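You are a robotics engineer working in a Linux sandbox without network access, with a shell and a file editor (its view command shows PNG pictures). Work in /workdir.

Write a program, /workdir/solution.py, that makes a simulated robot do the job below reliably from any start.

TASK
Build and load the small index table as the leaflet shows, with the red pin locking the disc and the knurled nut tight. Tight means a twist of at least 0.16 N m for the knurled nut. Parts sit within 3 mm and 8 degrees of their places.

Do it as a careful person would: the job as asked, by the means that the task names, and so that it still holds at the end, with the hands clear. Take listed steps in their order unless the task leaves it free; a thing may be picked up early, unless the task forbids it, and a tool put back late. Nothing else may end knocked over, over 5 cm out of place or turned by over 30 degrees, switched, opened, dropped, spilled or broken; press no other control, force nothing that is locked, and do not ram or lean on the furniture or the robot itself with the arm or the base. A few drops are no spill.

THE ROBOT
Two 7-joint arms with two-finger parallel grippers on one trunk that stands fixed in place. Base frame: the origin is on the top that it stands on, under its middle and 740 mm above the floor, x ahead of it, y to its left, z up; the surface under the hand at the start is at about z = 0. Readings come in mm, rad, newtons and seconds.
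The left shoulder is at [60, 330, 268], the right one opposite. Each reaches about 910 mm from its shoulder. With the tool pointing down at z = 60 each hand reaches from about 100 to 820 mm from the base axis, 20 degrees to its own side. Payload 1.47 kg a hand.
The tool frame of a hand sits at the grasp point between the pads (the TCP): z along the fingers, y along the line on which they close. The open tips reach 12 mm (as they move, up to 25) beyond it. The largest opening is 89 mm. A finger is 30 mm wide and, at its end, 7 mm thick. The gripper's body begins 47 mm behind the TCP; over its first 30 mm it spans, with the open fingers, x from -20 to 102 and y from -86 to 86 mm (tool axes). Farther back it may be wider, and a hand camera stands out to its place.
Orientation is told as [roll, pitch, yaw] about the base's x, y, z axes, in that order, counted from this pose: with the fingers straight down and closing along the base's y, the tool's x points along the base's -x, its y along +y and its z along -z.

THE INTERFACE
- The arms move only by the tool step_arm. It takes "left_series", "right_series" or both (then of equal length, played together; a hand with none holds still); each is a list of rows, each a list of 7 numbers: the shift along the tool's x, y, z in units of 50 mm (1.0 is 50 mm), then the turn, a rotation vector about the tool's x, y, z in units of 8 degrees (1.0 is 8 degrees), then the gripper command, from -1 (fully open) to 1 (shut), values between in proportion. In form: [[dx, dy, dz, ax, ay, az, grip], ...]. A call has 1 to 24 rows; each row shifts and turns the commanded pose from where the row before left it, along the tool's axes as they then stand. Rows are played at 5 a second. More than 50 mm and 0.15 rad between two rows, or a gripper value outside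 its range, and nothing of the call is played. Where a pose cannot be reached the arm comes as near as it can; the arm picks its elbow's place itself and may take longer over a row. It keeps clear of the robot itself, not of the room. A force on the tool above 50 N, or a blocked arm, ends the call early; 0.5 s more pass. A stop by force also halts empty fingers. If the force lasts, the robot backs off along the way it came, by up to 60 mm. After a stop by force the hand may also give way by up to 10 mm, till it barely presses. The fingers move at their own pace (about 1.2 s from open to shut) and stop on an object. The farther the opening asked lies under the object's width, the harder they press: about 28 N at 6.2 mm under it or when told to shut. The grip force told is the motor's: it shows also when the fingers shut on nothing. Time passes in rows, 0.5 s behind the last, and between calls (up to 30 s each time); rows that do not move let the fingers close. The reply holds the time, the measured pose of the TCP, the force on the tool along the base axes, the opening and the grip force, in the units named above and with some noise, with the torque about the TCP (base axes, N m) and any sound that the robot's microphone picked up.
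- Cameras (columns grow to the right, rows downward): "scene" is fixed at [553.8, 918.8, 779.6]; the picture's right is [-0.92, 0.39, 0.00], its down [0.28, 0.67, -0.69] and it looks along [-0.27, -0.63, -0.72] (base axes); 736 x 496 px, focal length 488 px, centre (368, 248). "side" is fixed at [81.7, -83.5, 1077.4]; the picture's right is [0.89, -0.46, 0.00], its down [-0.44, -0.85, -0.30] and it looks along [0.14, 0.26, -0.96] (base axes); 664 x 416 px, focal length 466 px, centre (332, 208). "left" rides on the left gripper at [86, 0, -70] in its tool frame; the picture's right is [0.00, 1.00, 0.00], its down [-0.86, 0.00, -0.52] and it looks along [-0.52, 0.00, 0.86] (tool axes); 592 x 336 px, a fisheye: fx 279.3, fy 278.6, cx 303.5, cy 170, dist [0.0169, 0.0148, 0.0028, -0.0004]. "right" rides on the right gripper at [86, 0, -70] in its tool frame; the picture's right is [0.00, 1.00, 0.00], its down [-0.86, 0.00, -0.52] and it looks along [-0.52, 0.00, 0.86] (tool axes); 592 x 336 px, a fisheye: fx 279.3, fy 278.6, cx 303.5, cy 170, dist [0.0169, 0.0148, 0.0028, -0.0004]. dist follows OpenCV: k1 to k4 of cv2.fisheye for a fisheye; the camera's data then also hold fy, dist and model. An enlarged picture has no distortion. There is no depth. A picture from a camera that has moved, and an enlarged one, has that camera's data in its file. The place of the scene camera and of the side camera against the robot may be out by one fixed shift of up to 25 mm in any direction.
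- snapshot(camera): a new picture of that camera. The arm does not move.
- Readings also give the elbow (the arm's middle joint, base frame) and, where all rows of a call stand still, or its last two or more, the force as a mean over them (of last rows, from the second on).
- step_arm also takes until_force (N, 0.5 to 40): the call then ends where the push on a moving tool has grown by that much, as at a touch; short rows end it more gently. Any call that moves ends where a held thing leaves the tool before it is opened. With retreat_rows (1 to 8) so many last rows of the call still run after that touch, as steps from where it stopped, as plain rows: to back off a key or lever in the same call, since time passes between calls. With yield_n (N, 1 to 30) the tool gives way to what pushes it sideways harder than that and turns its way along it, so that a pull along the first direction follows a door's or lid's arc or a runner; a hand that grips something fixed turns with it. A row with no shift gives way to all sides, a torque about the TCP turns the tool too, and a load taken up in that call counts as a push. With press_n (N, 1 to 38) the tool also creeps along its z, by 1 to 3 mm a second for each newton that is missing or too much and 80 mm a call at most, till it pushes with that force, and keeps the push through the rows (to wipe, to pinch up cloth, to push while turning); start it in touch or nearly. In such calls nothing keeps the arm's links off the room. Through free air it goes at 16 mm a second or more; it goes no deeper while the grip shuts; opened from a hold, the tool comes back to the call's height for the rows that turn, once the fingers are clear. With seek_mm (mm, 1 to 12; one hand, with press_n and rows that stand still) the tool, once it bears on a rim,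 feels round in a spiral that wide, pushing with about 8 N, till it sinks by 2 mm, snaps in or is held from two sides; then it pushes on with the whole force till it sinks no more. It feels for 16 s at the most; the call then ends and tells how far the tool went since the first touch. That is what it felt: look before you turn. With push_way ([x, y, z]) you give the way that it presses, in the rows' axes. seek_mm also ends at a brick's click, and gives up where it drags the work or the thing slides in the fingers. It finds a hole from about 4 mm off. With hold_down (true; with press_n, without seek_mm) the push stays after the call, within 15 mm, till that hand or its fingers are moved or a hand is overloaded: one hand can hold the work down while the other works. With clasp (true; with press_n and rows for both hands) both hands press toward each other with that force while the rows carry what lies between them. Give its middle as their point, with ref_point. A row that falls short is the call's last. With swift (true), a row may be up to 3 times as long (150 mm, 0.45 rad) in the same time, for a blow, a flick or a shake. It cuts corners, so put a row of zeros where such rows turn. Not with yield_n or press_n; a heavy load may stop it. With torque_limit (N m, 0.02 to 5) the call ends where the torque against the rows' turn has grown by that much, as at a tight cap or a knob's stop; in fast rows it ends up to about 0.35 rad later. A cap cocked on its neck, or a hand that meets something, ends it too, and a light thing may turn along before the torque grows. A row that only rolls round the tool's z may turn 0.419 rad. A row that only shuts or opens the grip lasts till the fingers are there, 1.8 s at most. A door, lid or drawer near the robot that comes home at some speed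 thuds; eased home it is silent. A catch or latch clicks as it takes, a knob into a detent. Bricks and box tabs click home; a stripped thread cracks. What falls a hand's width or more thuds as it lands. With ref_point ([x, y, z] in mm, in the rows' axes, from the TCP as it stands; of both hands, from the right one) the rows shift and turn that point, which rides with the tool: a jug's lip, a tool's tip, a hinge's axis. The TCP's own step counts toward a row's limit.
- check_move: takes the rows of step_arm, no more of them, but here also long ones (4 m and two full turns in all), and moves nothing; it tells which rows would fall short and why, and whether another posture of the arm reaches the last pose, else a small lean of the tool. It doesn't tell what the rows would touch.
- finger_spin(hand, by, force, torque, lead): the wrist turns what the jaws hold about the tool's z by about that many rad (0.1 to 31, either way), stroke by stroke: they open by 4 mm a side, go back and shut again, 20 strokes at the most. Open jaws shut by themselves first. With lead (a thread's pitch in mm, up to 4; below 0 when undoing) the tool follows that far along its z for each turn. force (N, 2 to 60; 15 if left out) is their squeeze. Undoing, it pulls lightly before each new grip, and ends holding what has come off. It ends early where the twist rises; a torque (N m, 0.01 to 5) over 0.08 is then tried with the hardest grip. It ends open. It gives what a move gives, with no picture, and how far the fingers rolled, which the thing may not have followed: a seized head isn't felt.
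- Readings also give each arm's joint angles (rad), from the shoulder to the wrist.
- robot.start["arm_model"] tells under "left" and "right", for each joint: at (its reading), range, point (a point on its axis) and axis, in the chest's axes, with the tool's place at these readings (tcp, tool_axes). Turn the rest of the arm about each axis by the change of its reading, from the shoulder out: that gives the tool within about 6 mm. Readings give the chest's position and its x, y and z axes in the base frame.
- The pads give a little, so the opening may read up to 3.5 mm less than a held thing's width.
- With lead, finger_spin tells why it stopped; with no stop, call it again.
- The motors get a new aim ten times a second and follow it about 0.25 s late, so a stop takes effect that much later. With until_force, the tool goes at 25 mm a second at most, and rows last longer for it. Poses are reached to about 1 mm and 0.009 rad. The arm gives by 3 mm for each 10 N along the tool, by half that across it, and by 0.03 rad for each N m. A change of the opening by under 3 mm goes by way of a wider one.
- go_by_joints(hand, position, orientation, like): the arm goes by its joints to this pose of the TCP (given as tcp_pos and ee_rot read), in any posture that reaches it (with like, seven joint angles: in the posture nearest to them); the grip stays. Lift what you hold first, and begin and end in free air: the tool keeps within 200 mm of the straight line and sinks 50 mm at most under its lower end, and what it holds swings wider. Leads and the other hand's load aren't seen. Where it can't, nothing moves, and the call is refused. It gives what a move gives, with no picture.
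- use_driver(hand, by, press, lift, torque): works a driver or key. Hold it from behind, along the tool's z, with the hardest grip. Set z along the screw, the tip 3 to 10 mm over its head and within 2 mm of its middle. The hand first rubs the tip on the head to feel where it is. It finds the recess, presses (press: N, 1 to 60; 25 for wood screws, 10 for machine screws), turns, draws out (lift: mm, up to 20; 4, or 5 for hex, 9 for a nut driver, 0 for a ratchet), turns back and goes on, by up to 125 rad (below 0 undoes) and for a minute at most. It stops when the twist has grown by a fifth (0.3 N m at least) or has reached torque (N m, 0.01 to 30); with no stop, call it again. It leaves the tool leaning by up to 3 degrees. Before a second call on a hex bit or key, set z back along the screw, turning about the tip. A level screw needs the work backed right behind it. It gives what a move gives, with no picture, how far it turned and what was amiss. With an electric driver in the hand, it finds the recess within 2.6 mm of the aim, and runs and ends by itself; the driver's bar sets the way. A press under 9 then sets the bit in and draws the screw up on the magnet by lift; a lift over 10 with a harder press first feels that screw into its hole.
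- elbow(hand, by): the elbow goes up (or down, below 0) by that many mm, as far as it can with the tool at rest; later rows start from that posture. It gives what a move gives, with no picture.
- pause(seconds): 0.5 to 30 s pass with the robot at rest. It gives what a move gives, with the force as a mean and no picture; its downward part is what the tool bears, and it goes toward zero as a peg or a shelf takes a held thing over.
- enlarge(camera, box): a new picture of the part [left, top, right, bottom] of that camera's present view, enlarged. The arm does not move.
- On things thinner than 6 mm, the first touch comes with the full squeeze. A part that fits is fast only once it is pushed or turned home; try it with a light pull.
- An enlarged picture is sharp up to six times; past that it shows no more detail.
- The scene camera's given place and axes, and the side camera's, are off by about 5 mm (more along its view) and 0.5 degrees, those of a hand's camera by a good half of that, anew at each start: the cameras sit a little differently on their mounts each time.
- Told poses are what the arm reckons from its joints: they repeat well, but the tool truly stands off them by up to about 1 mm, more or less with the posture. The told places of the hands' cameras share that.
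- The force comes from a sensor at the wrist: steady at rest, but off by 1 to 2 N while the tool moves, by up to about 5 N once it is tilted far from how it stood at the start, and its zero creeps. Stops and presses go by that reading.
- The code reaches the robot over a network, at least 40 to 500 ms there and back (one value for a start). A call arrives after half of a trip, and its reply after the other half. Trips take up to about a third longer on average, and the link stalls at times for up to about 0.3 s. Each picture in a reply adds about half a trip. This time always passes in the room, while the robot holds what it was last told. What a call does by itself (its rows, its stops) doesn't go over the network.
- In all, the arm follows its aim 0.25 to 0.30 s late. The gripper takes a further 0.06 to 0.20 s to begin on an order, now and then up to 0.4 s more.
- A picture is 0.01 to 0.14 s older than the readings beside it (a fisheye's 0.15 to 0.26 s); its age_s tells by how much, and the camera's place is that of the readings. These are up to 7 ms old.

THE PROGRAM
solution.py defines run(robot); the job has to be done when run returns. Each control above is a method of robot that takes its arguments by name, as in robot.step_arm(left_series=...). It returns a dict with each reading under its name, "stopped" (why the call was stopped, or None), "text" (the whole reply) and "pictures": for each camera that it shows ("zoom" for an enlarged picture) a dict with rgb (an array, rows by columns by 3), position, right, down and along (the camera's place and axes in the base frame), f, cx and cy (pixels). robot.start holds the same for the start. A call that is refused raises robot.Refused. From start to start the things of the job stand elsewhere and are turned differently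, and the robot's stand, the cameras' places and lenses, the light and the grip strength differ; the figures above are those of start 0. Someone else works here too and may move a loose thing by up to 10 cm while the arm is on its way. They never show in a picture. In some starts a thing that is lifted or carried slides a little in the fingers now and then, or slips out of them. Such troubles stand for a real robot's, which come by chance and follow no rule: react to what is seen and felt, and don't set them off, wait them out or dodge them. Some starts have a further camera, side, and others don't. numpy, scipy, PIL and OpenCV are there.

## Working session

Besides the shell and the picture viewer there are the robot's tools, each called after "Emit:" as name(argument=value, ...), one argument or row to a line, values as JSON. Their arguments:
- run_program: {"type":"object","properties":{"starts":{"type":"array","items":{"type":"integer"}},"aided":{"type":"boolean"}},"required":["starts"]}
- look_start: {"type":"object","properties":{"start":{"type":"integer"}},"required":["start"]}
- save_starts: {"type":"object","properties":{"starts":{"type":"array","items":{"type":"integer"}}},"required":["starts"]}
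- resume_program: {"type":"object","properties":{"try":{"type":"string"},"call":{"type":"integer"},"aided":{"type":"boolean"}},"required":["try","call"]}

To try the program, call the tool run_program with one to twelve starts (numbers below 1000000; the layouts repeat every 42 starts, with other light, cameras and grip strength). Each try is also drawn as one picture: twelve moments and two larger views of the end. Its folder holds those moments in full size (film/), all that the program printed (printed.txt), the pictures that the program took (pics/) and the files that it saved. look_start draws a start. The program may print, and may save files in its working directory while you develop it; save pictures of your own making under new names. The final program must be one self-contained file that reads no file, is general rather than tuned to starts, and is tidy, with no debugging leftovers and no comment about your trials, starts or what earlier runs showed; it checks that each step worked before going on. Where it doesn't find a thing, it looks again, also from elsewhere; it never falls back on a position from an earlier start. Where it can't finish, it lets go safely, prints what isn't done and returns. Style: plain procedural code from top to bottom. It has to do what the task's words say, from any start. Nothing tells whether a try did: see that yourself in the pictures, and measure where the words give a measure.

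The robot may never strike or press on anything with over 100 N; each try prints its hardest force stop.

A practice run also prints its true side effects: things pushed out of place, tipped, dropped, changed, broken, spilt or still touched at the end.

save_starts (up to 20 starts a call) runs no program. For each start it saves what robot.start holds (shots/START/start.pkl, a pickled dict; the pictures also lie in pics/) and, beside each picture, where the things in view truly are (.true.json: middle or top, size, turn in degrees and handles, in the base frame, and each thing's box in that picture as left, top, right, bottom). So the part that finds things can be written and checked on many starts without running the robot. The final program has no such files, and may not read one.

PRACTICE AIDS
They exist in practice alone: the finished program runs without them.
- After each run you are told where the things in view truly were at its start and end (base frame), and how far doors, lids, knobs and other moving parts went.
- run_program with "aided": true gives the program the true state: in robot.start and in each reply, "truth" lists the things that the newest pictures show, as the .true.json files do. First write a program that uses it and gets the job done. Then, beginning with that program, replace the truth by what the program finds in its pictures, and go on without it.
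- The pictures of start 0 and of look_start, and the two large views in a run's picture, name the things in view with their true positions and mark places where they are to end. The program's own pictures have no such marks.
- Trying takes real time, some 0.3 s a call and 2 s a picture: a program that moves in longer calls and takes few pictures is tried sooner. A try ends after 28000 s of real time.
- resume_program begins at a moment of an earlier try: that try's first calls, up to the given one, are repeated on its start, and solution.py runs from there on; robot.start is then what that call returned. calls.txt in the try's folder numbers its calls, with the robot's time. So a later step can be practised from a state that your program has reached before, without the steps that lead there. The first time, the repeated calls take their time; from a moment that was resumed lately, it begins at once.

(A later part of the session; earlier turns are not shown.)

```bash
cd /workdir; cat src/p6_plan.py
```

```text
# ------------------------------------------------------------------ choosing a grasp

# The leans of the tool that are tried at each grasp.
TILTS = (0, -12, 12, -22, 22, -32, 32, 45)


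def finger_places(thing, spec):
    """The leans, shifts aside and heights at which the finger tips may be set round the thing."""
    if not is_level(thing):
        return itertools.product(TILTS + (58, 68, 76), {*spec.slides, -14, 14}, (2, 6, 11, 17, 24))
    lows = spec.lows if lean(thing.place) < 1 else (2,)
    if thing.fallen and lows:
        return itertools.product(TILTS + (58,), {*spec.slides, -14, 14}, {*lows, 2, 5, 8, lows[0] + 4})
    return itertools.product(TILTS, spec.slides, lows)


def between_fingers(points, tips):
    """Those of the points that the fingers sweep as they shut, in the frame of the finger tips."""
    local = (points - tips[:3, 3]) @ tips[:3, :3]
    return local[(abs(local[:, 0]) < 16) & (abs(local[:, 1]) < 52) & (local[:, 2] < 1)]


def grasps(thing, skews=(0,)):
    """The ways to grip the thing as it lies, each with a cost for how little it bears or how much it leans.

    The pads may meet the part askew, or while it leans on them: they turn it square between them as they shut."""
    untouched, found = carry(thing.place, HULL[thing.kind]), []
    for spec, own, skew in [(spec, own, skew) for spec in GRIPS[thing.kind] for own in spec.frames for skew in skews]:
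        centre, line = (thing.place @ own)[:3, 3], (thing.place @ own)[:3, 1]
        if abs(line[2]) > (0.45 if thing.fallen else 0.15) or skew and len(spec.frames) > 1 and lean(thing.place) < 1:
            continue
        square = twisted(pose(centre), [0, 0, 0, *np.degrees(line[2]) * np.cross([0, 0, 1], line)])
        place = twisted(pose(centre), [0, 0, 0, 0, 0, skew]) @ square @ thing.place
        face, hull = carry(place @ own, spec.face), carry(place, HULL[thing.kind])
        floor = max(untouched[:, 2].min(), 0 if is_level(thing) else face[:, 2].min() - 14)
        for flip, (tilt, slide, low) in itertools.product((-90, 90), finger_places(thing, spec)):
            axes = tool_axes(heading(line) + skew + flip, tilt)
            aside = np.r_[axes[:2, 0], 0] / np.hypot(*axes[:2, 0])
            tips = pose(np.r_[centre[:2], floor + low + 15 * abs(axes[2, 0])] + slide * aside, axes)
            local = (face - tips[:3, 3]) @ axes
            inside = np.minimum(15 - abs(local[:, 0]), np.where(local[:, 2] > -35, -local[:, 2], 0))
            touched = face[inside > 0.4]
            if inside.max() < 3.5 or np.ptp(touched, axis=0).max() < 3:
                continue
            play = abs(between_fingers(untouched, tips)[:, 1]).max(initial=0) * 2 - spec.width
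            body = between_fingers(hull, tips)
            if (abs(body[:, 1]) > spec.width / 2 + 1.2).any() or (body[:, 2] < -60).any() or spec.width + play > 75:
                continue
            bite = min(inside.max(), np.ptp(touched, axis=0).max())
            cost = (spec.cost + abs(slide) / 12 + 0.4 * max(0, 6 - bite) + 0.15 * max(0, 10 - bite) + 6 * abs(line[2])
                    + abs(skew) / 8 + abs(tilt) / (15 if lean(thing.place) < 1 else 60))
            tool = tips @ pose((0, 0, -finger_reach(spec.width)))
            found.append(SimpleNamespace(tool=tool, width=spec.width, gap=spec.gap, play=max(0, int(play)), cost=cost,
                                         held=inverse(tool) @ place, point=carry(inverse(place), touched.mean(0))))
    return found


def laying_grasps(thing, choices, goals):
    """Those of the grasps by which the part can be laid on the bench at one of these leans, each with that pose."""
    tilts = np.arange(-38, 78, 2)
    tools = np.array([tool_axes(0, tilt) for tilt in tilts])
    found = []
    for grasp, goal in itertools.product(choices, goals):
        axes = tools @ grasp.held[:3, :3]
        off = abs(np.degrees(np.arccos(np.clip(axes[:, 2, 2], -1, 1))) - goal)
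        costs = np.where(off < RIGHTS_ITSELF.get(thing.kind, 25), off / 4 + abs(tilts) / 60, np.inf)
        rest = lying(thing.kind, axes[costs.argmin()])
        tips = carry(rest @ inverse(grasp.held), [(x, 0, finger_reach(grasp.width)) for x in (-15, 15)])
        fall = max(0.0, 1 - tips[:, 2].min())
        if costs.min() < np.inf and fall < 4:
            cost = grasp.cost + costs.min() + fall
            found.append(SimpleNamespace(**{**vars(grasp), "cost": cost, "rest": shifted(rest, z=fall)}))
    return found


def seat_of(job, step, host_place=None):
    """The step's seat in the room, going by where the part that carries it stands."""
    host = job.fitted[step.host]
    seat = (host.place if host_place is None else host_place) @ inverse(host.seat) @ step.seat
    return level(*seat[:3, 3], heading(seat[:3, 0]))


def seats_of(job, step):
    """The poses in which the part may go into its seat."""
    return [seat_of(job, step) @ level(0, 0, 0, yaw) for yaw in range(0, 360, SYMMETRY.get(step.kind, 15))]


def spare_spots(job, thing, taker, elbow_room=55):
    """Free places on the bench that the taker's hand reaches, as frames turned all ways, with their costs."""
    room = ndimage.distance_transform_edt(job.heights[::4, ::4, 1] <= 0) * 4
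    spots = []
    for x, y in itertools.product(range(130, 520, 15), range(-560, 800, 15)):
        free = sample(room, (np.array([x, y]) - MAP_CORNER) / 4) - RADIUS[thing.kind]
        radii = {h: np.hypot(x - SHOULDER[h][0], y - SHOULDER[h][1]) for h in HANDS}
        if free > 14 and 220 < radii[taker] < 660:
            way = np.linalg.norm([x, y] - thing.place[:2, 3])
            spots.append((max(0, elbow_room - free) / 10 + abs(radii[taker] - 400) / 200 + way / 400, x, y, radii))
    chosen = set()
    for giver in HANDS:
        mine = []
        for cost, x, y, radii in sorted(spots, key=lambda s: s[0] + max(0, abs(s[3][giver] - 400) - 140) / 40):
            if len(mine) < 4 and 220 < radii[giver] < 680 and all(np.hypot(x - u, y - v) > 50 for _, u, v in mine):
                mine.append((cost, x, y))
        chosen.update(mine)
    return [(level(x, y, 0, yaw), cost) for cost, x, y in sorted(chosen) for yaw in range(0, 360, 30)]


def stop_cost(job, hand, tool, opening):
    """What speaks against opening or shutting the fingers in this pose."""
    cost = reach_cost(hand, tool)
    if cost == np.inf:
        return cost
    mishaps = sum(h == hand and alike(tool, t, 25, 20) for h, t in job.mishaps)
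    return cost + crowding(job, hand, tool, opening) + 3 * mishaps


def cheapest(job, thing, choices, targets, limit=np.inf, anywhere=False, hope=0.0):
    """The cheapest plan that takes the thing by one of the grasps to one of that grasp's targets.

    With anywhere, the thing may lie wherever it suits. Hope is what a target is expected to cost at the least."""
    stops, verdicts, queue, order = {}, [], [], itertools.count()

    def stop(hand, tool, opening):
        key = (hand, opening, *np.round(tool[:3].ravel() * 20 + 0.013).astype(int))
        if key not in stops:
            stops[key] = SimpleNamespace(tool=tool, opening=opening, cost=stop_cost(job, hand, tool, opening))
        return stops[key]

    def in_reach(hand, there):
        known = [ok for h, tool, ok in verdicts if h == hand and alike(tool, there.tool, 1 if ok else 6, 5)]
        if not known:
            known.append(len(verdicts) < 150 and reachable(job, hand, there.tool, there.opening))
            verdicts.append((hand, there.tool, known[0]))
        return known[0]

    def consider(price, **plan):
        if price < limit:
            heapq.heappush(queue, (price, next(order), plan))

    for grasp, hand in itertools.product(choices, HANDS):
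        for play, extra in ((11, 0), (5, 4))[:1 + thing.fallen]:
            consider(2 * grasp.cost + 0.4 * (hand != job.hand) + extra + hope, hand=hand, grasp=grasp, play=play)
    while queue:
        price, _, plan = heapq.heappop(queue)
        hand, grasp = plan["hand"], plan["grasp"]
        if "pick" not in plan:
            pick = stop(hand, grasp.tool, grasp.width + grasp.play + plan["play"])
            consider(price + (0 if anywhere else pick.cost), pick=pick, **plan)
        elif "drop" not in plan:
            for target, extra in targets(grasp):
                drop = stop(hand, target @ inverse(grasp.held), grasp.width + 2 * grasp.gap)
                consider(price - hope + drop.cost + extra, drop=drop, target=target, relay=extra > 0, **plan)
        elif (anywhere or in_reach(hand, plan["pick"])) and in_reach(hand, plan["drop"]):
            return SimpleNamespace(thing=thing, price=price, width=grasp.width, point=grasp.point, held=grasp.held,
                                   **plan)
    return None


def righting_plan(job, thing, seat):
    """A plan that lays a part on a spare spot: the right way up, else on its side or as it lies in a roomier place."""
    taker = min(HANDS, key=lambda hand: apart(pose(SHOULDER[hand]), seat))
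    handy = spare_spots(job, thing, taker)
    spacious = [(spot, cost) for spot, cost in spare_spots(job, thing, taker, 130) if apart(spot, thing.place) > 60]
    right = [0, 180] if thing.kind in TWO_SIDED else [90] if thing.kind in ("pin", "sensor") else [0]
    for skews in ((0,), (-16, 16), (-32, 32)):
        choices = grasps(thing, skews)
        for goals, spots in ((right, handy), ([90], spacious), ([lean(thing.place)], spacious)):
            plan = cheapest(job, thing, laying_grasps(thing, choices, goals),
                            lambda grasp: [(spot @ grasp.rest, cost) for spot, cost in spots], hope=5)
            if plan:
                return plan
    return None


def way_out(job, thing):
    """The level shift that takes a part farthest from what hems it in, without running it into anything."""
    hull = carry(thing.place, HULL[thing.kind])
    free = job.heights[..., 0] < hull[:, 2].min() + 6
    room = ndimage.distance_transform_edt(free) - ndimage.distance_transform_edt(~free)
    return max((turn(z=yaw) @ [26, 0, 0] for yaw in range(0, 360, 15)),
               key=lambda way: sum(sample(room, (hull + share * way)[:, :2] - MAP_CORNER).min() for share in (0.3, 1)))


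def dragging_plan(job, thing):
    """A plan to draw a part out of a tight spot by the tips of the shut fingers, set on its top."""
    hull, way, choices = carry(thing.place, HULL[thing.kind]), way_out(job, thing), []
    heights = np.where(heights_under(job, hull)[:, 1] < hull[:, 2], hull[:, 2], -np.inf)
    top = hull[heights >= heights.max() - 1.5].mean(0)
    for hand, yaw, tilt, slide in itertools.product(HANDS, range(0, 360, 30), TILTS, (0, -10, 10)):
        axes = tool_axes(heading(way) + yaw, tilt)
        tool = pose(top, axes) @ pose((14 * np.sign(axes[2, 0]) if tilt else slide, 0, -finger_reach(0)))
        cost = sum(stop_cost(job, hand, shifted(tool, *share * way), 0) for share in (0, 1))
        if cost < np.inf and not (tilt and slide):
            choices.append((cost + abs(tilt) / 8 + abs(slide) / 5 + 3 * abs(np.sin(np.radians(yaw))), hand, tool))
    for _, hand, tool in sorted(choices, key=lambda choice: choice[0])[:12]:
        if reachable(job, hand, tool, 0):
            return SimpleNamespace(hand=hand, tool=tool, way=way)
    return None


def is_entered(thing, step, seat):
    """Whether the part already stands in its seat, if not all the way."""
    error = thing.place[:3, 3] - seat[:3, 3]
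    return lean(thing.place) < 1 and np.hypot(*error[:2]) < 4.5 and -4 < error[2] < step.depth - 2.5


def seating_plan(job, thing, step):
    """The best way to bring the thing to its seat, directly or by way of a spot where it is easier to grip."""
    seats, choices = [(place, 0) for place in seats_of(job, step)], grasps(thing)
    fitting = [g for g in choices if step.kind != "nut" or abs(g.held[2, 2]) > 0.999 and np.hypot(*g.held[:2, 3]) < 1]
    if is_entered(thing, step, seat_of(job, step)):
        nearest = min(seats, key=lambda entry: angle_between(entry[0], thing.place))
        return cheapest(job, thing, fitting, lambda _: [nearest])
    direct = cheapest(job, thing, fitting, lambda _: seats)
    limit = np.inf if direct is None else direct.price - 5
    if thing.relays > 5 or not is_level(thing):
        return direct
    then = cheapest(job, thing, fitting, lambda _: seats, limit, anywhere=True)
    if then is None:
        return direct
    places = [(spot @ lying(step.kind, thing.place[:3, :3]), cost) for spot, cost in spare_spots(job, thing, then.hand)]
    places = [(p, cost + stop_cost(job, then.hand, p @ inverse(then.held), then.width + 11)) for p, cost in places]
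    return cheapest(job, thing, choices, lambda _: places, limit - then.price + 3, hope=2) or direct


def choose_plan(job, thing, step):
    """The next move for a part. One that has fallen over is set up first, but for the sensor, which hardly stands."""
    map_room(job, without=thing)
    plan = seating_plan(job, thing, step) if is_level(thing) or thing.kind == "sensor" else None
    if plan or is_entered(thing, step, seat_of(job, step)):
        return plan
    return righting_plan(job, thing, seat_of(job, step))
```

```bash
cd /workdir; cat src/p7_act.py
```

```text
# ------------------------------------------------------------------ handling a part

# For each go at a seat: the push in newtons and the width of the spiral that feels for the way in.
GENTLE_EFFORTS = ((3, 2), (3, 4), (4, 3), (6, 4))
FIRM_EFFORTS = ((6, 3), (9, 4), (9, 4), (12, 5))
# How far the nut stands over its seat when it meets the thread, and the twist in N m that it is tightened to.
THREAD_LENGTH, NUT_TORQUE = 8.4, 0.3


def height_over(job, hand, tool):
    """How high the tool stands over this pose."""
    return told_pose(job.reply, hand)[2, 3] - tool[2, 3]


def sink(job, hand, tool, extra=0.0, step=2.0, force=8.0):
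    """Goes straight down to the height of this pose, or until it touches; gives the height left."""
    here = job.aim[hand]
    move(job, hand, [shifted(here, z=tool[2, 3] + extra - here[2, 3])], step, until_force=force)
    return height_over(job, hand, tool)


def rise(job, hand, by, **guard):
    return move(job, hand, [shifted(job.aim[hand], z=by)], 12, **guard)


def holds(job, plan):
    """Whether the opening of the fingers is that of the planned grip."""
    return abs(job.reply[plan.hand + "_width"] - plan.width + 1.5) < 3.2


def load_of(plan):
    """Points on the held part, in the tool's frame."""
    return carry(plan.held, HULL[plan.thing.kind])


def let_go(job, hand, opening):
    """Opens the fingers and draws them off upward."""
    job.held = None
    set_fingers(job, hand, opening)
    rise(job, hand, 20)


def give_up_on(job, thing):
    """Has the part looked for anew, since it cannot be had where it was thought to be."""
    thing.lost = True
    job.letdowns.append(middle(thing.kind, thing.place))


def take(job, plan):
    """Looks at the part and grips it. False if that is to be planned anew."""
    hand, thing, before = plan.hand, plan.thing, plan.thing.place
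    use(job, hand)
    map_room(job)
    job.opening[hand], job.grip[hand] = plan.pick.opening, grip_command(plan.pick.opening)
    view = look_at(job, hand, plan.pick.tool, middle(thing.kind, before), RADIUS[thing.kind] + 14)
    if view is None:
        job.mishaps.append((hand, plan.pick.tool))
        return False
    place, score = best_fit(view, thing.kind, around(before), [5, 5, 0.5, 0.01, 0.01, 5], screens_for(job, view, thing),
                            pose(middle(thing.kind, before)), 0.9)
    if score < 0.6:
        give_up_on(job, thing)
        return False
    if score < 0.8 and not thing.measured:
        thing.place, thing.fallen = place, True
        return False
    thing.place = shifted(place, z=before[2, 3] - place[2, 3])
    moved = np.linalg.norm(middle(thing.kind, thing.place) - middle(thing.kind, before))
    thing.measured = moved < 5 and angle_between(thing.place, before) < 8
    if not thing.measured:
        return False
    tool = thing.place @ inverse(before) @ plan.pick.tool
    if travel(job, hand, tool) and sink(job, hand, tool, step=2 if thing.fallen else 4, force=6) < 2.5:
        job.opening[hand], job.grip[hand] = plan.width, 1.0
        stand(job, hand, 3)
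        if holds(job, plan):
            job.held, plan.origin = thing, tool @ plan.held
            measure_grip(job, plan)
            map_room(job, without=thing)
            return True
    job.mishaps.append((hand, plan.pick.tool))
    thing.measured = False
    let_go(job, hand, plan.pick.opening)
    return False


def drag_clear(job, thing):
    """Draws a part that cannot be gripped where it lies a little way into the open; True if the fingers did so."""
    map_room(job, without=thing)
    plan = dragging_plan(job, thing)
    if plan is None:
        return False
    hand = plan.hand
    use(job, hand)
    map_room(job)
    set_fingers(job, hand, 0)
    touched = travel(job, hand, plan.tool) and abs(sink(job, hand, plan.tool, -6, step=1.5, force=3)) < 4.5
    if touched:
        pressed = shifted(job.aim[hand], z=-1)
        move(job, hand, [pressed, shifted(pressed, *plan.way)], 3, until_force=12)
    job.mishaps.append((hand, plan.tool))
    rise(job, hand, 25)
    thing.fallen = True
    thing.lost = not size_up(job, thing, [shifted(thing.place, *share * plan.way) for share in (0.5, 1, 0)])
    return touched


def has_slipped(job, plan):
    """Whether the part has left the fingers; it then counts as lost somewhere below them."""
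    if job.held and not holds(job, plan):
        thing = plan.thing
        print(f"The {thing.kind} slipped out of the fingers.")
        thing.place = shifted(thing.place, *(middle(thing.kind, job.aim[plan.hand] @ plan.held)
                                             - middle(thing.kind, thing.place))[:2])
        thing.lost = thing.fallen = True
        let_go(job, plan.hand, plan.drop.opening)
    return job.held is None


def put_down(job, plan, target):
    """Sets the held part down; where the arm cannot get there, back where it came from."""
    hand, thing = plan.hand, plan.thing
    for count, target in enumerate((target, target, plan.origin)):
        if count == 1:
            job.mishaps.append((hand, plan.drop.tool))
            park(job, hand, load_of(plan))
        arrived = holds(job, plan) and travel(job, hand, target @ inverse(plan.held), load_of(plan))
        if has_slipped(job, plan):
            return
        if arrived:
            break
    sink(job, hand, target @ inverse(plan.held), 12, step=4, force=6)
    sink(job, hand, target @ inverse(plan.held), -4, step=1, force=4)
    if not has_slipped(job, plan):
        had_fallen = thing.fallen
        lay(thing, shifted(target, *(told_pose(job.reply, hand) @ plan.held - target)[:2, 3]), 28)
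        thing.fallen |= had_fallen
        let_go(job, hand, plan.drop.opening + 4)


def photo_of_load(job, plan):
    kind = plan.thing.kind
    return photo_of(job, plan.hand, [middle(kind, job.aim[plan.hand] @ plan.held)], min(85, RADIUS[kind] + 10))


def measure_grip(job, plan):
    """Finds how the part sits in the fingers that have just shut on it."""
    view = photo_of_load(job, plan)
    between = carry(inverse(view.tool) @ plan.origin, plan.point)
    plan.held = pose(between * [1, 0, 1], plan.held[:3, :3]) @ pose(-plan.point)
    place, score = fit(view, plan.thing.kind, view.tool @ plan.held, [0.5, 1, 0.7, 0.05, 0.05, 1.5],
                       [finger_screen(view.tool, plan.width)], frame=view.tool @ pose(between))
    if score > 0.5:
        plan.held = inverse(view.tool) @ place
    if plan.thing.fallen:
        measure_held(job, view, plan)


def measure_held(job, view, plan):
    """Follows the part if it has slid or swung in the fingers. The wider the swing, the plainer it has to show."""
    kind, expected = plan.thing.kind, view.tool @ plan.held
    frame = level(*carry(expected, plan.point), heading(view.tool[:3, 1]) - 90)
    screens = screens_for(job, view, plan.thing)
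    place, score = fit(view, kind, expected, [0.1, 0.3, 0.2, 0.03, 0.1, 0.3], screens, (0.8, 0.6, 0.5), frame)
    for guess in [shifted(expected, z=-drop) for drop in (0, 3, 6, 9, -3, -6)] + leaning(expected, frame, (8, 16, 25)):
        moved, share = fit(view, kind, guess, [0.5, 0.5, 5, 0.2, 4, 1], screens, frame=frame)
        share -= 0.05 + 0.004 * max(0, angle_between(moved, expected) - 5)
        if share > score:
            place, score = moved, share
        if score > 0.88:
            break
    if score > 0.4:
        plan.held = inverse(view.tool) @ place
    return score


def measure_seat(job, view, step, plan):
    """Finds the part that carries the seat and sets the target by it; False if it is not as it should be."""
    host, seat = job.fitted[step.host], seat_of(job, step)
    screens = screens_for(job, view, host)
    if job.held:
        screens.append((SHAPES[job.held.kind], view.tool @ plan.held))
    guesses = around(host.place, (3, 7))
    if step.kind == "pin":
        guesses += [host.place @ level(0, 0, 0, yaw) for yaw in range(-44, 45, 4)]
    place, score = best_fit(view, host.kind, guesses, [3, 3, 0.4, 0.01, 0.01, 0.7], screens,
                            level(*seat[:2, 3], seat[2, 3] + step.depth), 0.9)
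    found, turned = seat_of(job, step, place), angle_between(place, host.place)
    if score > 0.55 and step.kind == "pin" and turned > 3:
        host.place, host.seat, host.fallen, host.measured = place, None, True, True
        del job.fitted[step.host]
        return False
    if score < 0.5 or apart(found, seat) > (12 if score > 0.8 else 5):
        job.base_in_doubt = True
        return False
    plan.target = found @ inverse(seat) @ min(seats_of(job, step), key=lambda s: angle_between(s, plan.target))
    plan.target[2, 3] = step.seat[2, 3]
    return True


def line_up(job, plan, step):
    """Measures the held part and its seat in one picture and brings the part just over the seat."""
    hand, in_hand = plan.hand, middle(step.kind, plan.held)
    entry = shifted(plan.target, z=step.depth)[:3, 3]
    if step.kind == "disc":
        view = look_at(job, hand, plan.drop.tool, entry, 30, load_of(plan)) and photo_of_load(job, plan)
    else:
        view = look_at(job, hand, plan.drop.tool, entry, max(28, RADIUS[step.kind]), load_of(plan), [in_hand])
    if view is None or not holds(job, plan):
        return False
    measure_held(job, view, plan)
    if step.kind == "pin":
        view = photo_of(job, hand, [entry], 130)
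    if step.kind != "disc" and not measure_seat(job, view, step, plan):
        return False
    tool = plan.target @ inverse(plan.held)
    return travel(job, hand, tool, load_of(plan)) and sink(job, hand, tool, step.depth + 7, step=4) < step.depth + 10


def press_home(job, plan, push, spiral):
    """Lowers the held part into its seat, feeling for the way in wherever it catches."""
    hand, kind, last = plan.hand, plan.thing.kind, np.inf
    goal = shifted(plan.target, z=THREAD_LENGTH * (kind == "nut"))
    while holds(job, plan):
        left = sink(job, hand, goal @ inverse(plan.held), -2, step=0.7 if kind in DELICATE else 1.6, force=push)
        if last < np.inf or left > 2.6:
            measure_held(job, photo_of_load(job, plan), plan)
            left = height_over(job, hand, goal @ inverse(plan.held))
        if left < 2.6:
            return holds(job, plan)
        if left > last - 1.5 or abs(lean(job.aim[hand] @ plan.held)) > 7 or not holds(job, plan):
            break
        last = left
        stand(job, hand, press_n=push, seek_mm=spiral, push_way=(-job.aim[hand][2, :3]).tolist())
    return False


def tighten(job, plan):
    """Spins the nut down its thread; True once it is tight."""
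    for _ in range(6):
        job.reply = job.robot.finger_spin(hand=plan.hand, by=25, force=15, torque=NUT_TORQUE, lead=1.25)
        job.aim[plan.hand] = told_pose(job.reply, plan.hand)
        if job.reply["stopped"]:
            return "twist" in job.reply["stopped"]
    return False


def insert(job, plan, step, entered):
    """Brings the held part into its seat and lets go of it there. True if it is then to be looked for in the seat."""
    hand, thing = plan.hand, plan.thing
    plan.felt = False
    for effort, (push, spiral) in enumerate(GENTLE_EFFORTS if step.kind in DELICATE else FIRM_EFFORTS):
        if entered and step.kind in SYMMETRY:
            place = level(*(job.aim[hand] @ plan.held)[:3, 3], heading(plan.target[:3, 0]))
            move(job, hand, [place @ inverse(plan.held)], until_force=15)
        if not entered and not line_up(job, plan, step):
            break
        home = press_home(job, plan, push, spiral)
        if not holds(job, plan):
            break
        left = height_over(job, hand, plan.target @ inverse(plan.held))
        if home or effort == 3 and step.kind != "nut" and left < step.depth - 5:
            plan.felt = home and (step.kind != "nut" or tighten(job, plan))
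            thing.place = plan.target
            let_go(job, hand, plan.drop.opening)
            return True
        rise(job, hand, max(5, step.depth + 15 - left))
        entered = False
    if has_slipped(job, plan):
        return np.linalg.norm((thing.place - plan.target)[:2, 3]) < 12
    job.mishaps.append((hand, plan.drop.tool))
    put_down(job, plan, plan.origin)
    return False


def is_home(thing, target, step):
    """Whether the part lies in the target's place, level and as deep as it should."""
    error = middle(step.kind, thing.place) - middle(step.kind, target)
    askew = angle_between(thing.place, target) if step.kind in SYMMETRY else lean(thing.place)
    return np.hypot(*error[:2]) < 4.5 and -4.5 < error[2] < min(4.5, 0.6 * step.depth) and askew < 6


def is_seated(job, plan, step):
    """Looks whether the part sits where it belongs, and in doubt looks again from more sides."""
    thing, centre = plan.thing, middle(step.kind, plan.target)
    radius = max(RADIUS[step.kind] + 8, 65 * thing.lost)
    thing.place, thing.fallen, thing.lost = plan.target, True, True
    map_room(job)
    view = look_at(job, plan.hand, plan.drop.tool, centre, radius)
    if view is None:
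        return False
    guesses = [shifted(plan.target, z=up) for up in np.arange(0, min(step.depth, 50) + 2, 4)]
    place, score = best_fit(view, step.kind, guesses, [1.5, 1.5, 2, 1.5, 1.5, 3], screens_for(job, view, thing),
                            pose(centre), 0.85)
    if score < 0.62:
        return False
    lay(thing, place)
    if score < 0.93 or not is_home(thing, plan.target, step):
        thing.lost = not size_up(job, thing, [place, plan.target])
    return not thing.lost and is_home(thing, plan.target, step)


def note_fitted(job, step, thing):
    """Ticks the step off and books the part at its seat."""
    thing.place, thing.seat = seat_of(job, step), step.seat
    job.fitted[step.name] = thing
    job.letdowns.clear()
    print("Fitted:", step.name)


def loose_parts(job, step):
    """The parts that may serve for this step, the most urgent first; looks for any that are lost."""
    loose = [t for t in job.things if t.kind == step.kind and t.seat is None]
    if not loose:
        loose.append(new_thing(step.kind, job.fitted["base"].place @ LAID[step.kind], lost=True))
    for thing in [t for t in loose if t.fallen and not t.lost and not t.measured]:
        map_room(job)
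        thing.lost = not size_up(job, thing, [thing.place])
    for thing in [t for t in loose if t.lost]:
        job.things = [t for t in job.things if t is not thing]
        if look_again(job, thing):
            job.things.append(thing)
    return sorted((t for t in loose if not t.lost),
                  key=lambda t: (not t.fallen, -t.relays, apart(t.place, seat_of(job, step))))


def attempt(job, step):
    """One go at a step of the leaflet; False if no part for it is to be found."""
    if abs(job.reply[job.hand + "_joint angles"][2]) > 1.2:
        park(job, job.hand)
    if job.base_in_doubt:
        find_base_again(job)
    loose, seat = loose_parts(job, step), seat_of(job, step)
    plan = next(filter(None, (choose_plan(job, thing, step) for thing in loose)), None)
    if plan is None:
        for thing in loose[:1]:
            if not thing.measured or is_entered(thing, step, seat) or not drag_clear(job, thing):
                give_up_on(job, thing)
        return bool(loose)
    entered = is_entered(plan.thing, step, seat)
    if step.kind == "disc" and not plan.relay and not entered:
        map_room(job)
        view = look_at(job, plan.hand, plan.drop.tool, carry(seat, (15, -15, 0)), 85)
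        if view is None:
            job.mishaps.append((plan.hand, plan.drop.tool))
        if view is None or not measure_seat(job, view, step, plan):
            return True
    if not take(job, plan):
        return True
    if not entered and not rise(job, plan.hand, 14, until_force=20) and not has_slipped(job, plan):
        job.mishaps.append((plan.hand, plan.pick.tool))
        put_down(job, plan, plan.origin)
    elif plan.relay and job.held:
        plan.thing.relays += 1
        put_down(job, plan, plan.target)
    elif job.held and insert(job, plan, step, entered) and is_seated(job, plan, step) and plan.felt:
        note_fitted(job, step, plan.thing)
    return True


# ------------------------------------------------------------------ the job

def new_job(robot):
    """All that the program knows and keeps track of."""
    job = SimpleNamespace(
        robot=robot, reply=robot.start, hand=HANDS[0], held=None, things=[], fitted={}, mishaps=[], letdowns=[],
        base_in_doubt=False, aim={h: told_pose(robot.start, h) for h in HANDS}, grip={h: -1.0 for h in HANDS},
        opening={h: FULL_OPEN for h in HANDS}, mount={h: MOUNT for h in HANDS}, strangers=np.zeros(MAP_SIZE, np.int16))
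    map_room(job)
    return job


def prepare(job):
    """Looks over the bench, sets up the cameras and finds the base."""
    for hand in HANDS:
        park_by_joints(job, hand)
    for shift in (0, 60, -60):
        views = list(survey(job, shift))
        take_stock(job, views)
        if any(t.kind == "base" for t in job.things):
            break
    for hand in HANDS:
        calibrate(job, hand)
    take_stock(job, views)
    for base in [t for t in job.things if t.kind == "base"]:
        base.seat, job.fitted["base"] = np.eye(4), base


def steps_left(job):
    return [step for step in STEPS if step.name not in job.fitted]


def build(job):
    """Works through the leaflet in its order, trying each step again as often as is reasonable."""
    tries = collections.Counter()
    while "base" in job.fitted and steps_left(job):
        step = steps_left(job)[0]
        if tries[step.name] > 20:
            return
        tries[step.name] += 1 if attempt(job, step) else 8


def clear_hands(job):
    """Sets down what is still held and takes both arms away from the work."""
    if job.held:
        sink(job, job.hand, level(0, 0, 20), force=4)
        let_go(job, job.hand, job.opening[job.hand] + 11)
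    map_room(job)
    for hand in HANDS:
        park(job, hand)


def run(robot):
    """Does the job, takes the hands away and tells what is left undone."""
    job = new_job(robot)
    try:
        prepare(job)
        build(job)
    except Exception as trouble:
        print("Stopped early:", trouble)
    clear_hands(job)
    left = [step.name for step in steps_left(job)]
    print("Not done: " + ", ".join(left) if left else "The index table is built and loaded.")
```

```bash
cd /workdir; cat src/p3c_room.py; cat src/p4_move.py
```

```text
# ------------------------------------------------------------------ the room round the gripper

# The height maps have a cell for each square millimetre.
MAP_CORNER, MAP_SIZE = np.array([-140.0, -800.0]), (1900, 1000)
MARGINS = (-2, 1, 3, 6, 12)
# The robot's own feet, and its columns, which the gripper cannot pass over.
TRUNK = [rod(108, 0, 60), rod(90, 0, 100), box(200, 58, 0, 126, -27),
         rod(128, 0, 14, 60, 330), rod(128, 0, 14, 60, -330)]
POLES = [rod(96, 0, 330, 60, 330), rod(96, 0, 330, 60, -330), rod(44, 0, 500, -5)]
STATURE = 65  # the height that is assumed for anything unknown on the bench


def gripper_shapes(opening):
    """The gripper as groups of solids in the tool's frame: fingers, palm, camera, wrist."""
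    tip, groups = finger_reach(opening), [[], [], [], []]
    for side in (-1, 1):
        for group, thickness, near, far in ((0, 7, 0, 6), (0, 14.5, 6, 44), (1, 32, 44, 60)):
            groups[group].append(box(30, thickness, tip - far, tip - near, 0, side * (opening + thickness) / 2, ""))
    groups[1] += [box(36, max(opening + 84, 144), -100, min(tip - 60, -47), edges=""),
                  box(50, 90, -77, -46.5, 4.5, edges=""), box(20, 90, -77, -60, 35, edges=""),
                  box(104, 104, -150, -77, edges="")]
    groups[2].append(box(43, 44, -110, -68, 91.5, edges=""))
    groups[3].append(rod(96, -290, -150, edges=""))
    return groups


@functools.lru_cache(maxsize=None)
def gripper_points(opening):
    return [hull_points(shapes, spacing) for shapes, spacing in zip(gripper_shapes(opening), (6, 11, 9, 20))]


def finger_screen(tool, opening):
    """The fingers as solids that may hide things from the camera."""
    groups = gripper_shapes(opening)
    return groups[0] + groups[1][:2], tool


def raise_to(heights, cells, top):
    """Raises the map to this height within the outline of the cells."""
    corners = cv2.convexHull(np.round(cells).astype(np.int32))
    np.maximum(heights, cv2.fillConvexPoly(np.zeros_like(heights), corners, int(round(top))), out=heights)


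def stamp(heights, shapes, place):
    """Enters the solids in a height map."""
    for s in [s for s in shapes if s.solid]:
        points = carry(place, hull_points([s], 3.0 if s.half[0] < 30 else 12.0))
        raise_to(heights, points[:, :2] - MAP_CORNER, points[:, 2].max())


def grown(image, radius):
    """The image widened by the radius, or narrowed where that is negative."""
    brush = cv2.getStructuringElement(cv2.MORPH_ELLIPSE, (2 * abs(radius) + 1,) * 2)
    return cv2.dilate(image, brush) if radius > 0 else cv2.erode(image, brush)


def relief(view, bodies):
    """For each pixel, the height of the top of the highest solid that covers it."""
    heights = np.zeros(view.image.shape[:2], np.int16)
    for shapes, place in bodies:
        for s in [s for s in shapes if s.solid]:
            points = carry(place, hull_points([s], max(6.0, s.half[0] / 4)))
            if carry(inverse(view.camera), points)[:, 2].min() > 15:
                raise_to(heights, project(view, points), points[:, 2].max())
    return heights


def silhouettes(view, bodies):
    """The pixels that the solids cover, with a border."""
    return grown(relief(view, bodies), 6) > 0


def tape_cells(yellow):
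    """The band of cells that the line of yellow tape runs in."""
    rows, columns = np.indices(yellow.shape)
    lines = [np.round(rows + slope * columns).astype(int) + 100 for slope in np.linspace(-0.12, 0.12, 25)]
    counts = [ndimage.uniform_filter1d(np.bincount(line[yellow], minlength=1) * 1.0, 7) for line in lines]
    best = int(np.argmax([count.max() for count in counts]))
    return (abs(lines[best] - counts[best].argmax()) < 8) & (counts[best].max() > 100)


def map_strangers(views, things):
    """A height map of what stands on the bench besides the parts: other work, leaflets, the wall."""
    rows, columns = np.indices((MAP_SIZE[0] // 2, MAP_SIZE[1] // 2))
    cells = np.column_stack([2 * columns.ravel() + MAP_CORNER[0], 2 * rows.ravel() + MAP_CORNER[1], 0 * rows.ravel()])
    bench, yellow, excused, covered = (np.zeros(rows.shape, bool) for _ in range(4))
    for view in views:
        masks, pixels = colour_masks(view), project(view, cells).reshape(*rows.shape, 2)
        shown = in_frame(view, pixels) & ~sample(silhouettes(view, [finger_screen(view.tool, FULL_OPEN)]), pixels)
        known = silhouettes(view, [(SHAPES[t.kind], t.place) for t in things] + [(TRUNK + POLES, np.eye(4))])
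        for total, mask in ((bench, masks["bench"]), (yellow, masks["yellow"]), (excused, known)):
            total |= shown & sample(mask, pixels)
        covered |= shown
    bench |= tape_cells(yellow) & ndimage.binary_dilation(yellow, iterations=2)
    strange = ndimage.binary_opening(covered & ~bench & ~excused, iterations=2)
    heights = np.where(ndimage.binary_fill_holes(strange), STATURE, 0)
    bare, passable = (np.where(ndimage.binary_opening(m, iterations=3), columns, 0) for m in (bench, bench | excused))
    wall = np.percentile(bare.max(1)[bare.max(1) > 300], 75)
    foot, end = (np.where(columns < wall - 30, stretch, 0).max(1) for stretch in (bare, passable))
    foot = ndimage.minimum_filter1d(np.where((foot > 260) & (end < wall - 45), foot, wall), 5)[:, None]
    heights = np.where(columns > foot, np.minimum(14 + 3.7 * (columns - foot), 300), heights)
    heights[columns > wall] = 600
    heights = grown(cv2.resize(heights.astype(np.int16), MAP_SIZE[::-1], interpolation=cv2.INTER_NEAREST), 2)
    stamp(heights, TRUNK, np.eye(4))
    return heights


def clear_strangers(job, point, radius):
    """Takes a part off the map of strangers, where it stands if the first survey did not know it."""
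    patches = ndimage.label(job.strangers == STATURE)[0]
    own = patches == sample(patches, point[:2] - MAP_CORNER)
    if own.sum() < np.pi * (radius + 10) ** 2:
        job.strangers[own] = 0


def map_room(job, without=None):
    """Renews the height maps, one for each margin that the gripper may keep."""
    heights = job.strangers.copy()
    for thing in [t for t in job.things if t is not without]:
        stamp(heights, SHAPES[thing.kind], thing.place)
    job.heights = np.dstack([grown(heights, margin) for margin in MARGINS])


def heights_under(job, points):
    return sample(job.heights, points[:, :2] - MAP_CORNER)


def wrist_place(hand, tool):
    """Where the arm's wrist joint stands for this pose of the tool."""
    flange = tool[:3, 3] - 247 * tool[:3, 2]
    outward = np.cross(tool[:3, 2], turn(z=heading(flange - SHOULDER[hand]))[:, 1])
    return flange - 76 * outward / max(np.linalg.norm(outward), 1e-6)


BALL = 55 * np.array([v for v in itertools.product((-1, 0, 1), repeat=3) if any(v)]) / 1.4


def crowding(job, hand, tool, opening):
    """A cost for how near the gripper comes to other things; infinite where it would touch."""
    groups = [carry(tool, points) for points in gripper_points(opening)] + [wrist_place(hand, tool) + BALL]
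    cost = 0.0
    for points, room, prices in zip(groups, (0, 0.5, 1, 1, 1), [(20, 4, 1.5, 0.4)] + [(25, 6, 3, 1)] * 4):
        hit = (points[:, 2:] - room * np.array(MARGINS) + 0.6 < heights_under(job, points)).any(0)
        cost += np.inf if hit[0] else max([0] + [price for price, near in zip(prices, hit[1:]) if near])
    points = np.vstack(groups[:4])
    gap = min(np.linalg.norm(points[:, :2] - s.middle, axis=1).min() - s.half[0] for s in POLES)
    return cost + (np.inf if gap < 0 else max(0.0, 30 - gap) / 10)


def headroom(job, hand, tool, opening, load=None):
    """How much higher the tool has to be for the gripper and its load to pass over everything."""
    points = np.vstack(gripper_points(opening) + ([] if load is None else [load]))
    points = np.vstack([carry(tool, points), wrist_place(hand, tool) + BALL])
    return max(0.0, float((heights_under(job, points)[:, -1] + 22 - points[:, 2]).max()))


# ------------------------------------------------------------------ moving

def told_pose(reply, hand):
    """The tool's pose as the reply gives it."""
    axes = Rotation.from_euler("xyz", reply[hand + "_ee_rot"]).as_matrix() @ DOWN
    return pose(reply[hand + "_tcp_pos"], axes)


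def note(job, hand, reply):
    """Keeps the commanded pose in step with the arm; tells whether it got where it was sent."""
    job.reply = reply
    told, aim = told_pose(reply, hand), job.aim[hand]
    arrived = not reply["stopped"] and apart(told, aim) < 4 and angle_between(told, aim) < 2
    job.aim[hand] = blend(aim, told, 0.4) if arrived else told
    return arrived


def blend(a, b, share):
    """The pose this share of the way from a to b."""
    step = Rotation.from_matrix(a[:3, :3].T @ b[:3, :3]).as_rotvec(degrees=True)
    return pose(a[:3, 3] + share * (b[:3, 3] - a[:3, 3]), a[:3, :3] @ turn(*step * share))


def rows_through(start, poses, grip, step=40.0, swing=7.5):
    """Rows for step_arm through these poses, and the pose that each row ends in."""
    rows, ends = [], [start]
    for goal in poses:
        begin = ends[-1]
        count = int(max(apart(begin, goal) / step, angle_between(begin, goal) / swing)) + 1
        for k in range(1, count + 1):
            ends.append(blend(begin, goal, k / count))
            change = inverse(ends[-2]) @ ends[-1]
            spin = Rotation.from_matrix(change[:3, :3]).as_rotvec(degrees=True)
            rows.append([float(v) for v in (*change[:3, 3] / 50, *spin / 8, grip)])
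    return rows, ends[1:]


def move(job, hand, poses, step=40.0, **guard):
    """Moves through the poses and comes to rest; False where the arm stopped or fell short."""
    rows, ends = rows_through(job.aim[hand], list(poses) + [poses[-1]] * 2, job.grip[hand], step)
    for first in range(0, len(rows), 24):
        reply = job.robot.step_arm(**{hand + "_series": rows[first:first + 24]}, **guard)
        job.aim[hand] = ends[first:first + 24][-1]
        if first + 24 < len(rows) and not reply["stopped"] and apart(told_pose(reply, hand), job.aim[hand]) < 4:
            continue
        if not note(job, hand, reply):
            return False
    return True


def stand(job, hand, rows=2, **options):
    """Plays rows that stand still, for the fingers to move or the tool to press."""
    job.reply = job.robot.step_arm(**{hand + "_series": [[0.0] * 6 + [job.grip[hand]]] * rows}, **options)
    if options:
        job.aim[hand] = told_pose(job.reply, hand)
    return job.reply


def set_fingers(job, hand, opening):
    """Brings the fingers to this opening; gives the one that they reach."""
    job.opening[hand], job.grip[hand] = opening, grip_command(opening)
    return stand(job, hand)[hand + "_width"]


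def open_wide(job, hand):
    """Has the fingers open fully during the next move."""
    job.opening[hand], job.grip[hand] = FULL_OPEN, -1.0


def park_pose(hand):
    return from_polar(hand, [380, 75 * SIDE[hand], 330, 180, 0, 0])


def park_by_joints(job, hand):
    """Brings an arm that stands in free air to its side, in its natural posture."""
    goal = park_pose(hand)
    angles = Rotation.from_matrix(goal[:3, :3] @ DOWN).as_euler("xyz")
    try:
        job.reply = job.robot.go_by_joints(hand=hand, position=goal[:3, 3].tolist(), orientation=angles.tolist(),
                                           like=PARK_JOINTS)
        job.aim[hand] = told_pose(job.reply, hand)
    except job.robot.Refused:
        travel(job, hand, goal)


def roomy(values, most=700):
    """The same pose in polar terms, at a radius where the arm has room to turn the tool."""
    flange = 247 * np.sin(np.radians(values[5])) * np.cos(np.radians(values[3]))
    return np.r_[max(min(values[0], most, 700 - flange), 260, 270 - flange), values[1:]]


def sweep(hand, start, goal):
    """Poses from start to goal round the shoulder. The tool stands all but upright while the wrist turns."""
    a, b = polar(hand, start), polar(hand, goal)
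    stations = [a, b]
    if abs(a[3] - b[3]) > 15 or abs(a[1] - b[1]) > 15 or abs(a[5] - b[5]) > 8:
        most = 420 if abs(a[1] - b[1]) > 15 else 700
        ends = [roomy(np.r_[end[:5], np.clip(end[5], -25, 25)], most) for end in (a, b)]
        swing = np.linspace(*ends, int(abs(a[3] - b[3]) / 45) + 2)
        stations[1:1] = [roomy(values) for values in (a, *swing, b)]
    poses = [start]
    for u, v in zip(stations, stations[1:]):
        d = v - u
        length = np.linalg.norm([d[0], np.radians(d[1]) * max(u[0], v[0]), d[2]])
        count = int(np.ceil(max(length / 28, np.hypot(d[1] + d[3], d[5]) / 7, abs(d[4]) / 7) - 1e-6))
        poses += [from_polar(hand, u + d * k / count) for k in range(1, count + 1)]
    return poses


def from_other_arm(hand, points):
    """The level way from the other arm's column to each of the points."""
    return np.asarray(points)[..., :2] - SHOULDER[hand][:2] * [1, -1]


def make_room(job, hand):
    """Draws an arm that has fallen short away from a column that may hem it in, or in from the end of its reach."""
    tool = job.aim[hand]
    other, own = from_other_arm(hand, tool[:3, 3]), (wrist_place(hand, tool) - SHOULDER[hand])[:2]
    for away, room in ((other, np.hypot(*other) - 280), (own, np.hypot(*own) - 170), (-own, 560 - np.hypot(*own))):
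        if room < 0:
            move(job, hand, [shifted(tool, *60 * away / np.hypot(*away), 15)], 10, until_force=10)
            return


def travel(job, hand, goal, load=None):
    """Goes to the goal, or to as far above it as is safe, passing over whatever stands in the way."""
    poses = sweep(hand, job.aim[hand], goal)
    floor = np.array([p[2, 3] + headroom(job, hand, p, job.opening[hand], load) for p in poses])
    index = np.arange(len(poses))
    heights = (ndimage.maximum_filter1d(floor, 3) - 25 * abs(index[:, None] - index)).max(1)
    path = [shifted(p, z=min(h, 450) - p[2, 3]) for p, h in zip([*poses, goal], [*heights, floor[-1]])]
    if move(job, hand, path, 40 if load is None else 30):
        return True
    if not job.reply["stopped"] and alike(job.aim[hand], path[-1], 15, 5) and move(job, hand, path[-1:]):
        return True
    make_room(job, hand)
    return False


def is_parked(job, hand):
    return apart(job.aim[hand], park_pose(hand)) < 60


def use(job, hand):
    """Gets the other arm out of this one's way."""
    other = HANDS[1 - HANDS.index(hand)]
    if not is_parked(job, other) and not park(job, other):
        raise RuntimeError(f"the {other} arm cannot get out of the way")
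    job.hand = hand


def park(job, hand, load=None):
    """Brings the arm to its side, high over the bench; True once it is there."""
    for lowest in (250, 250, 250, 250, 250, 180):
        if not travel(job, hand, park_pose(hand), load):
            move(job, hand, [shifted(job.aim[hand], z=max(0, 270 - job.aim[hand][2, 3]))], 10, until_force=10)
        if job.aim[hand][2, 3] > lowest and polar(hand, job.aim[hand])[0] < 480:
            park_by_joints(job, hand)
        if is_parked(job, hand):
            return True
    return False


def reach_cost(hand, tool):
    """A cost for how near the arm is to the ends of its reach and of its wrist's turn."""
    if abs(tool[2, 1]) > 0.35:
        return np.inf
    _, bearing, _, wrist, _, tilt = polar(hand, tool)
    span, wrist = np.linalg.norm(wrist_place(hand, tool) - SHOULDER[hand]), min(wrist, 360 - wrist)
    other = np.linalg.norm(from_other_arm(hand, carry(tool, [(0, 0, -90), (0, 0, -250)])), axis=1).min()
    if not 105 < span < 643 or wrist < 14 or abs(bearing) > 150 or abs(tilt) > 81 or other < 225:
        return np.inf
    straight_wrist = min(-tilt * np.cos(np.radians(wrist)) - 30, 28 - abs(tilt) * np.sin(np.radians(wrist)))
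    folded = min(290 - np.linalg.norm((carry(tool, (0, 0, -247)) - SHOULDER[hand])[:2]), 6 * (abs(tilt) - 45))
    shortfalls = np.array([290 - other, span - 560, 190 - span, 135 - span, 60 - wrist, straight_wrist, folded])
    return float((np.maximum(shortfalls, 0) / [12, 40, 25, 5, 25, 1.2, 8]).sum())


def reachable(job, hand, tool, opening, above=60):
    """Asks the robot whether the arm can come to this pose from above."""
    use(job, hand)
    start = job.aim[hand]
    poses = sweep(hand, shifted(start, z=max(0, 120 - start[2, 3])), shifted(tool, z=above))
    poses = [poses[k] for k in np.unique(np.linspace(0, len(poses) - 1, 22).round().astype(int))]
    rows, _ = rows_through(start, poses + [tool], grip_command(opening), 1e6, 1e6)
    try:
        return "every row is in reach" in job.robot.check_move(**{hand + "_series": rows})["text"]
    except job.robot.Refused:
        return False


def photo(job, hand, box):
    """An enlarged picture from a hand camera, with the tool's pose at that moment."""
    picture = job.robot.enlarge(camera=hand, box=[int(v) for v in box])["pictures"]["zoom"]
    u, _, v = np.linalg.svd(np.column_stack([picture["right"], picture["down"], picture["along"]]))
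    told = pose(picture["position"], u @ v)
    return SimpleNamespace(
        hand=hand, tool=told @ inverse(MOUNT), camera=told @ inverse(MOUNT) @ job.mount[hand],
        image=cv2.GaussianBlur(np.asarray(picture["rgb"], np.float32), (0, 0), 0.8),
        focal=float(picture["f"]), centre=np.array([picture["cx"], picture["cy"]]) - 0.5)


def photo_of(job, hand, points, margin):
    """An enlarged picture that holds these points with a margin round each."""
    rays = carry(inverse(job.aim[hand] @ job.mount[hand]), points)
    distance = np.linalg.norm(rays, axis=1)
    across = np.maximum(np.hypot(rays[:, 0], rays[:, 1]), 1e-6)
    pixels = rays[:, :2] * (280 * np.arctan2(across, rays[:, 2]) / across)[:, None] + [303.5, 170]
    room = 280 * np.arctan(margin / distance)[:, None]
    low, high = (pixels - room).min(0), (pixels + room).max(0)
    size = int(np.clip((high - low).max(), 100, 300))
    corner = np.clip((low + high - size) / 2, 0, [592 - size, 336 - size]).astype(int)
    return photo(job, hand, [*corner, *corner + size])
```

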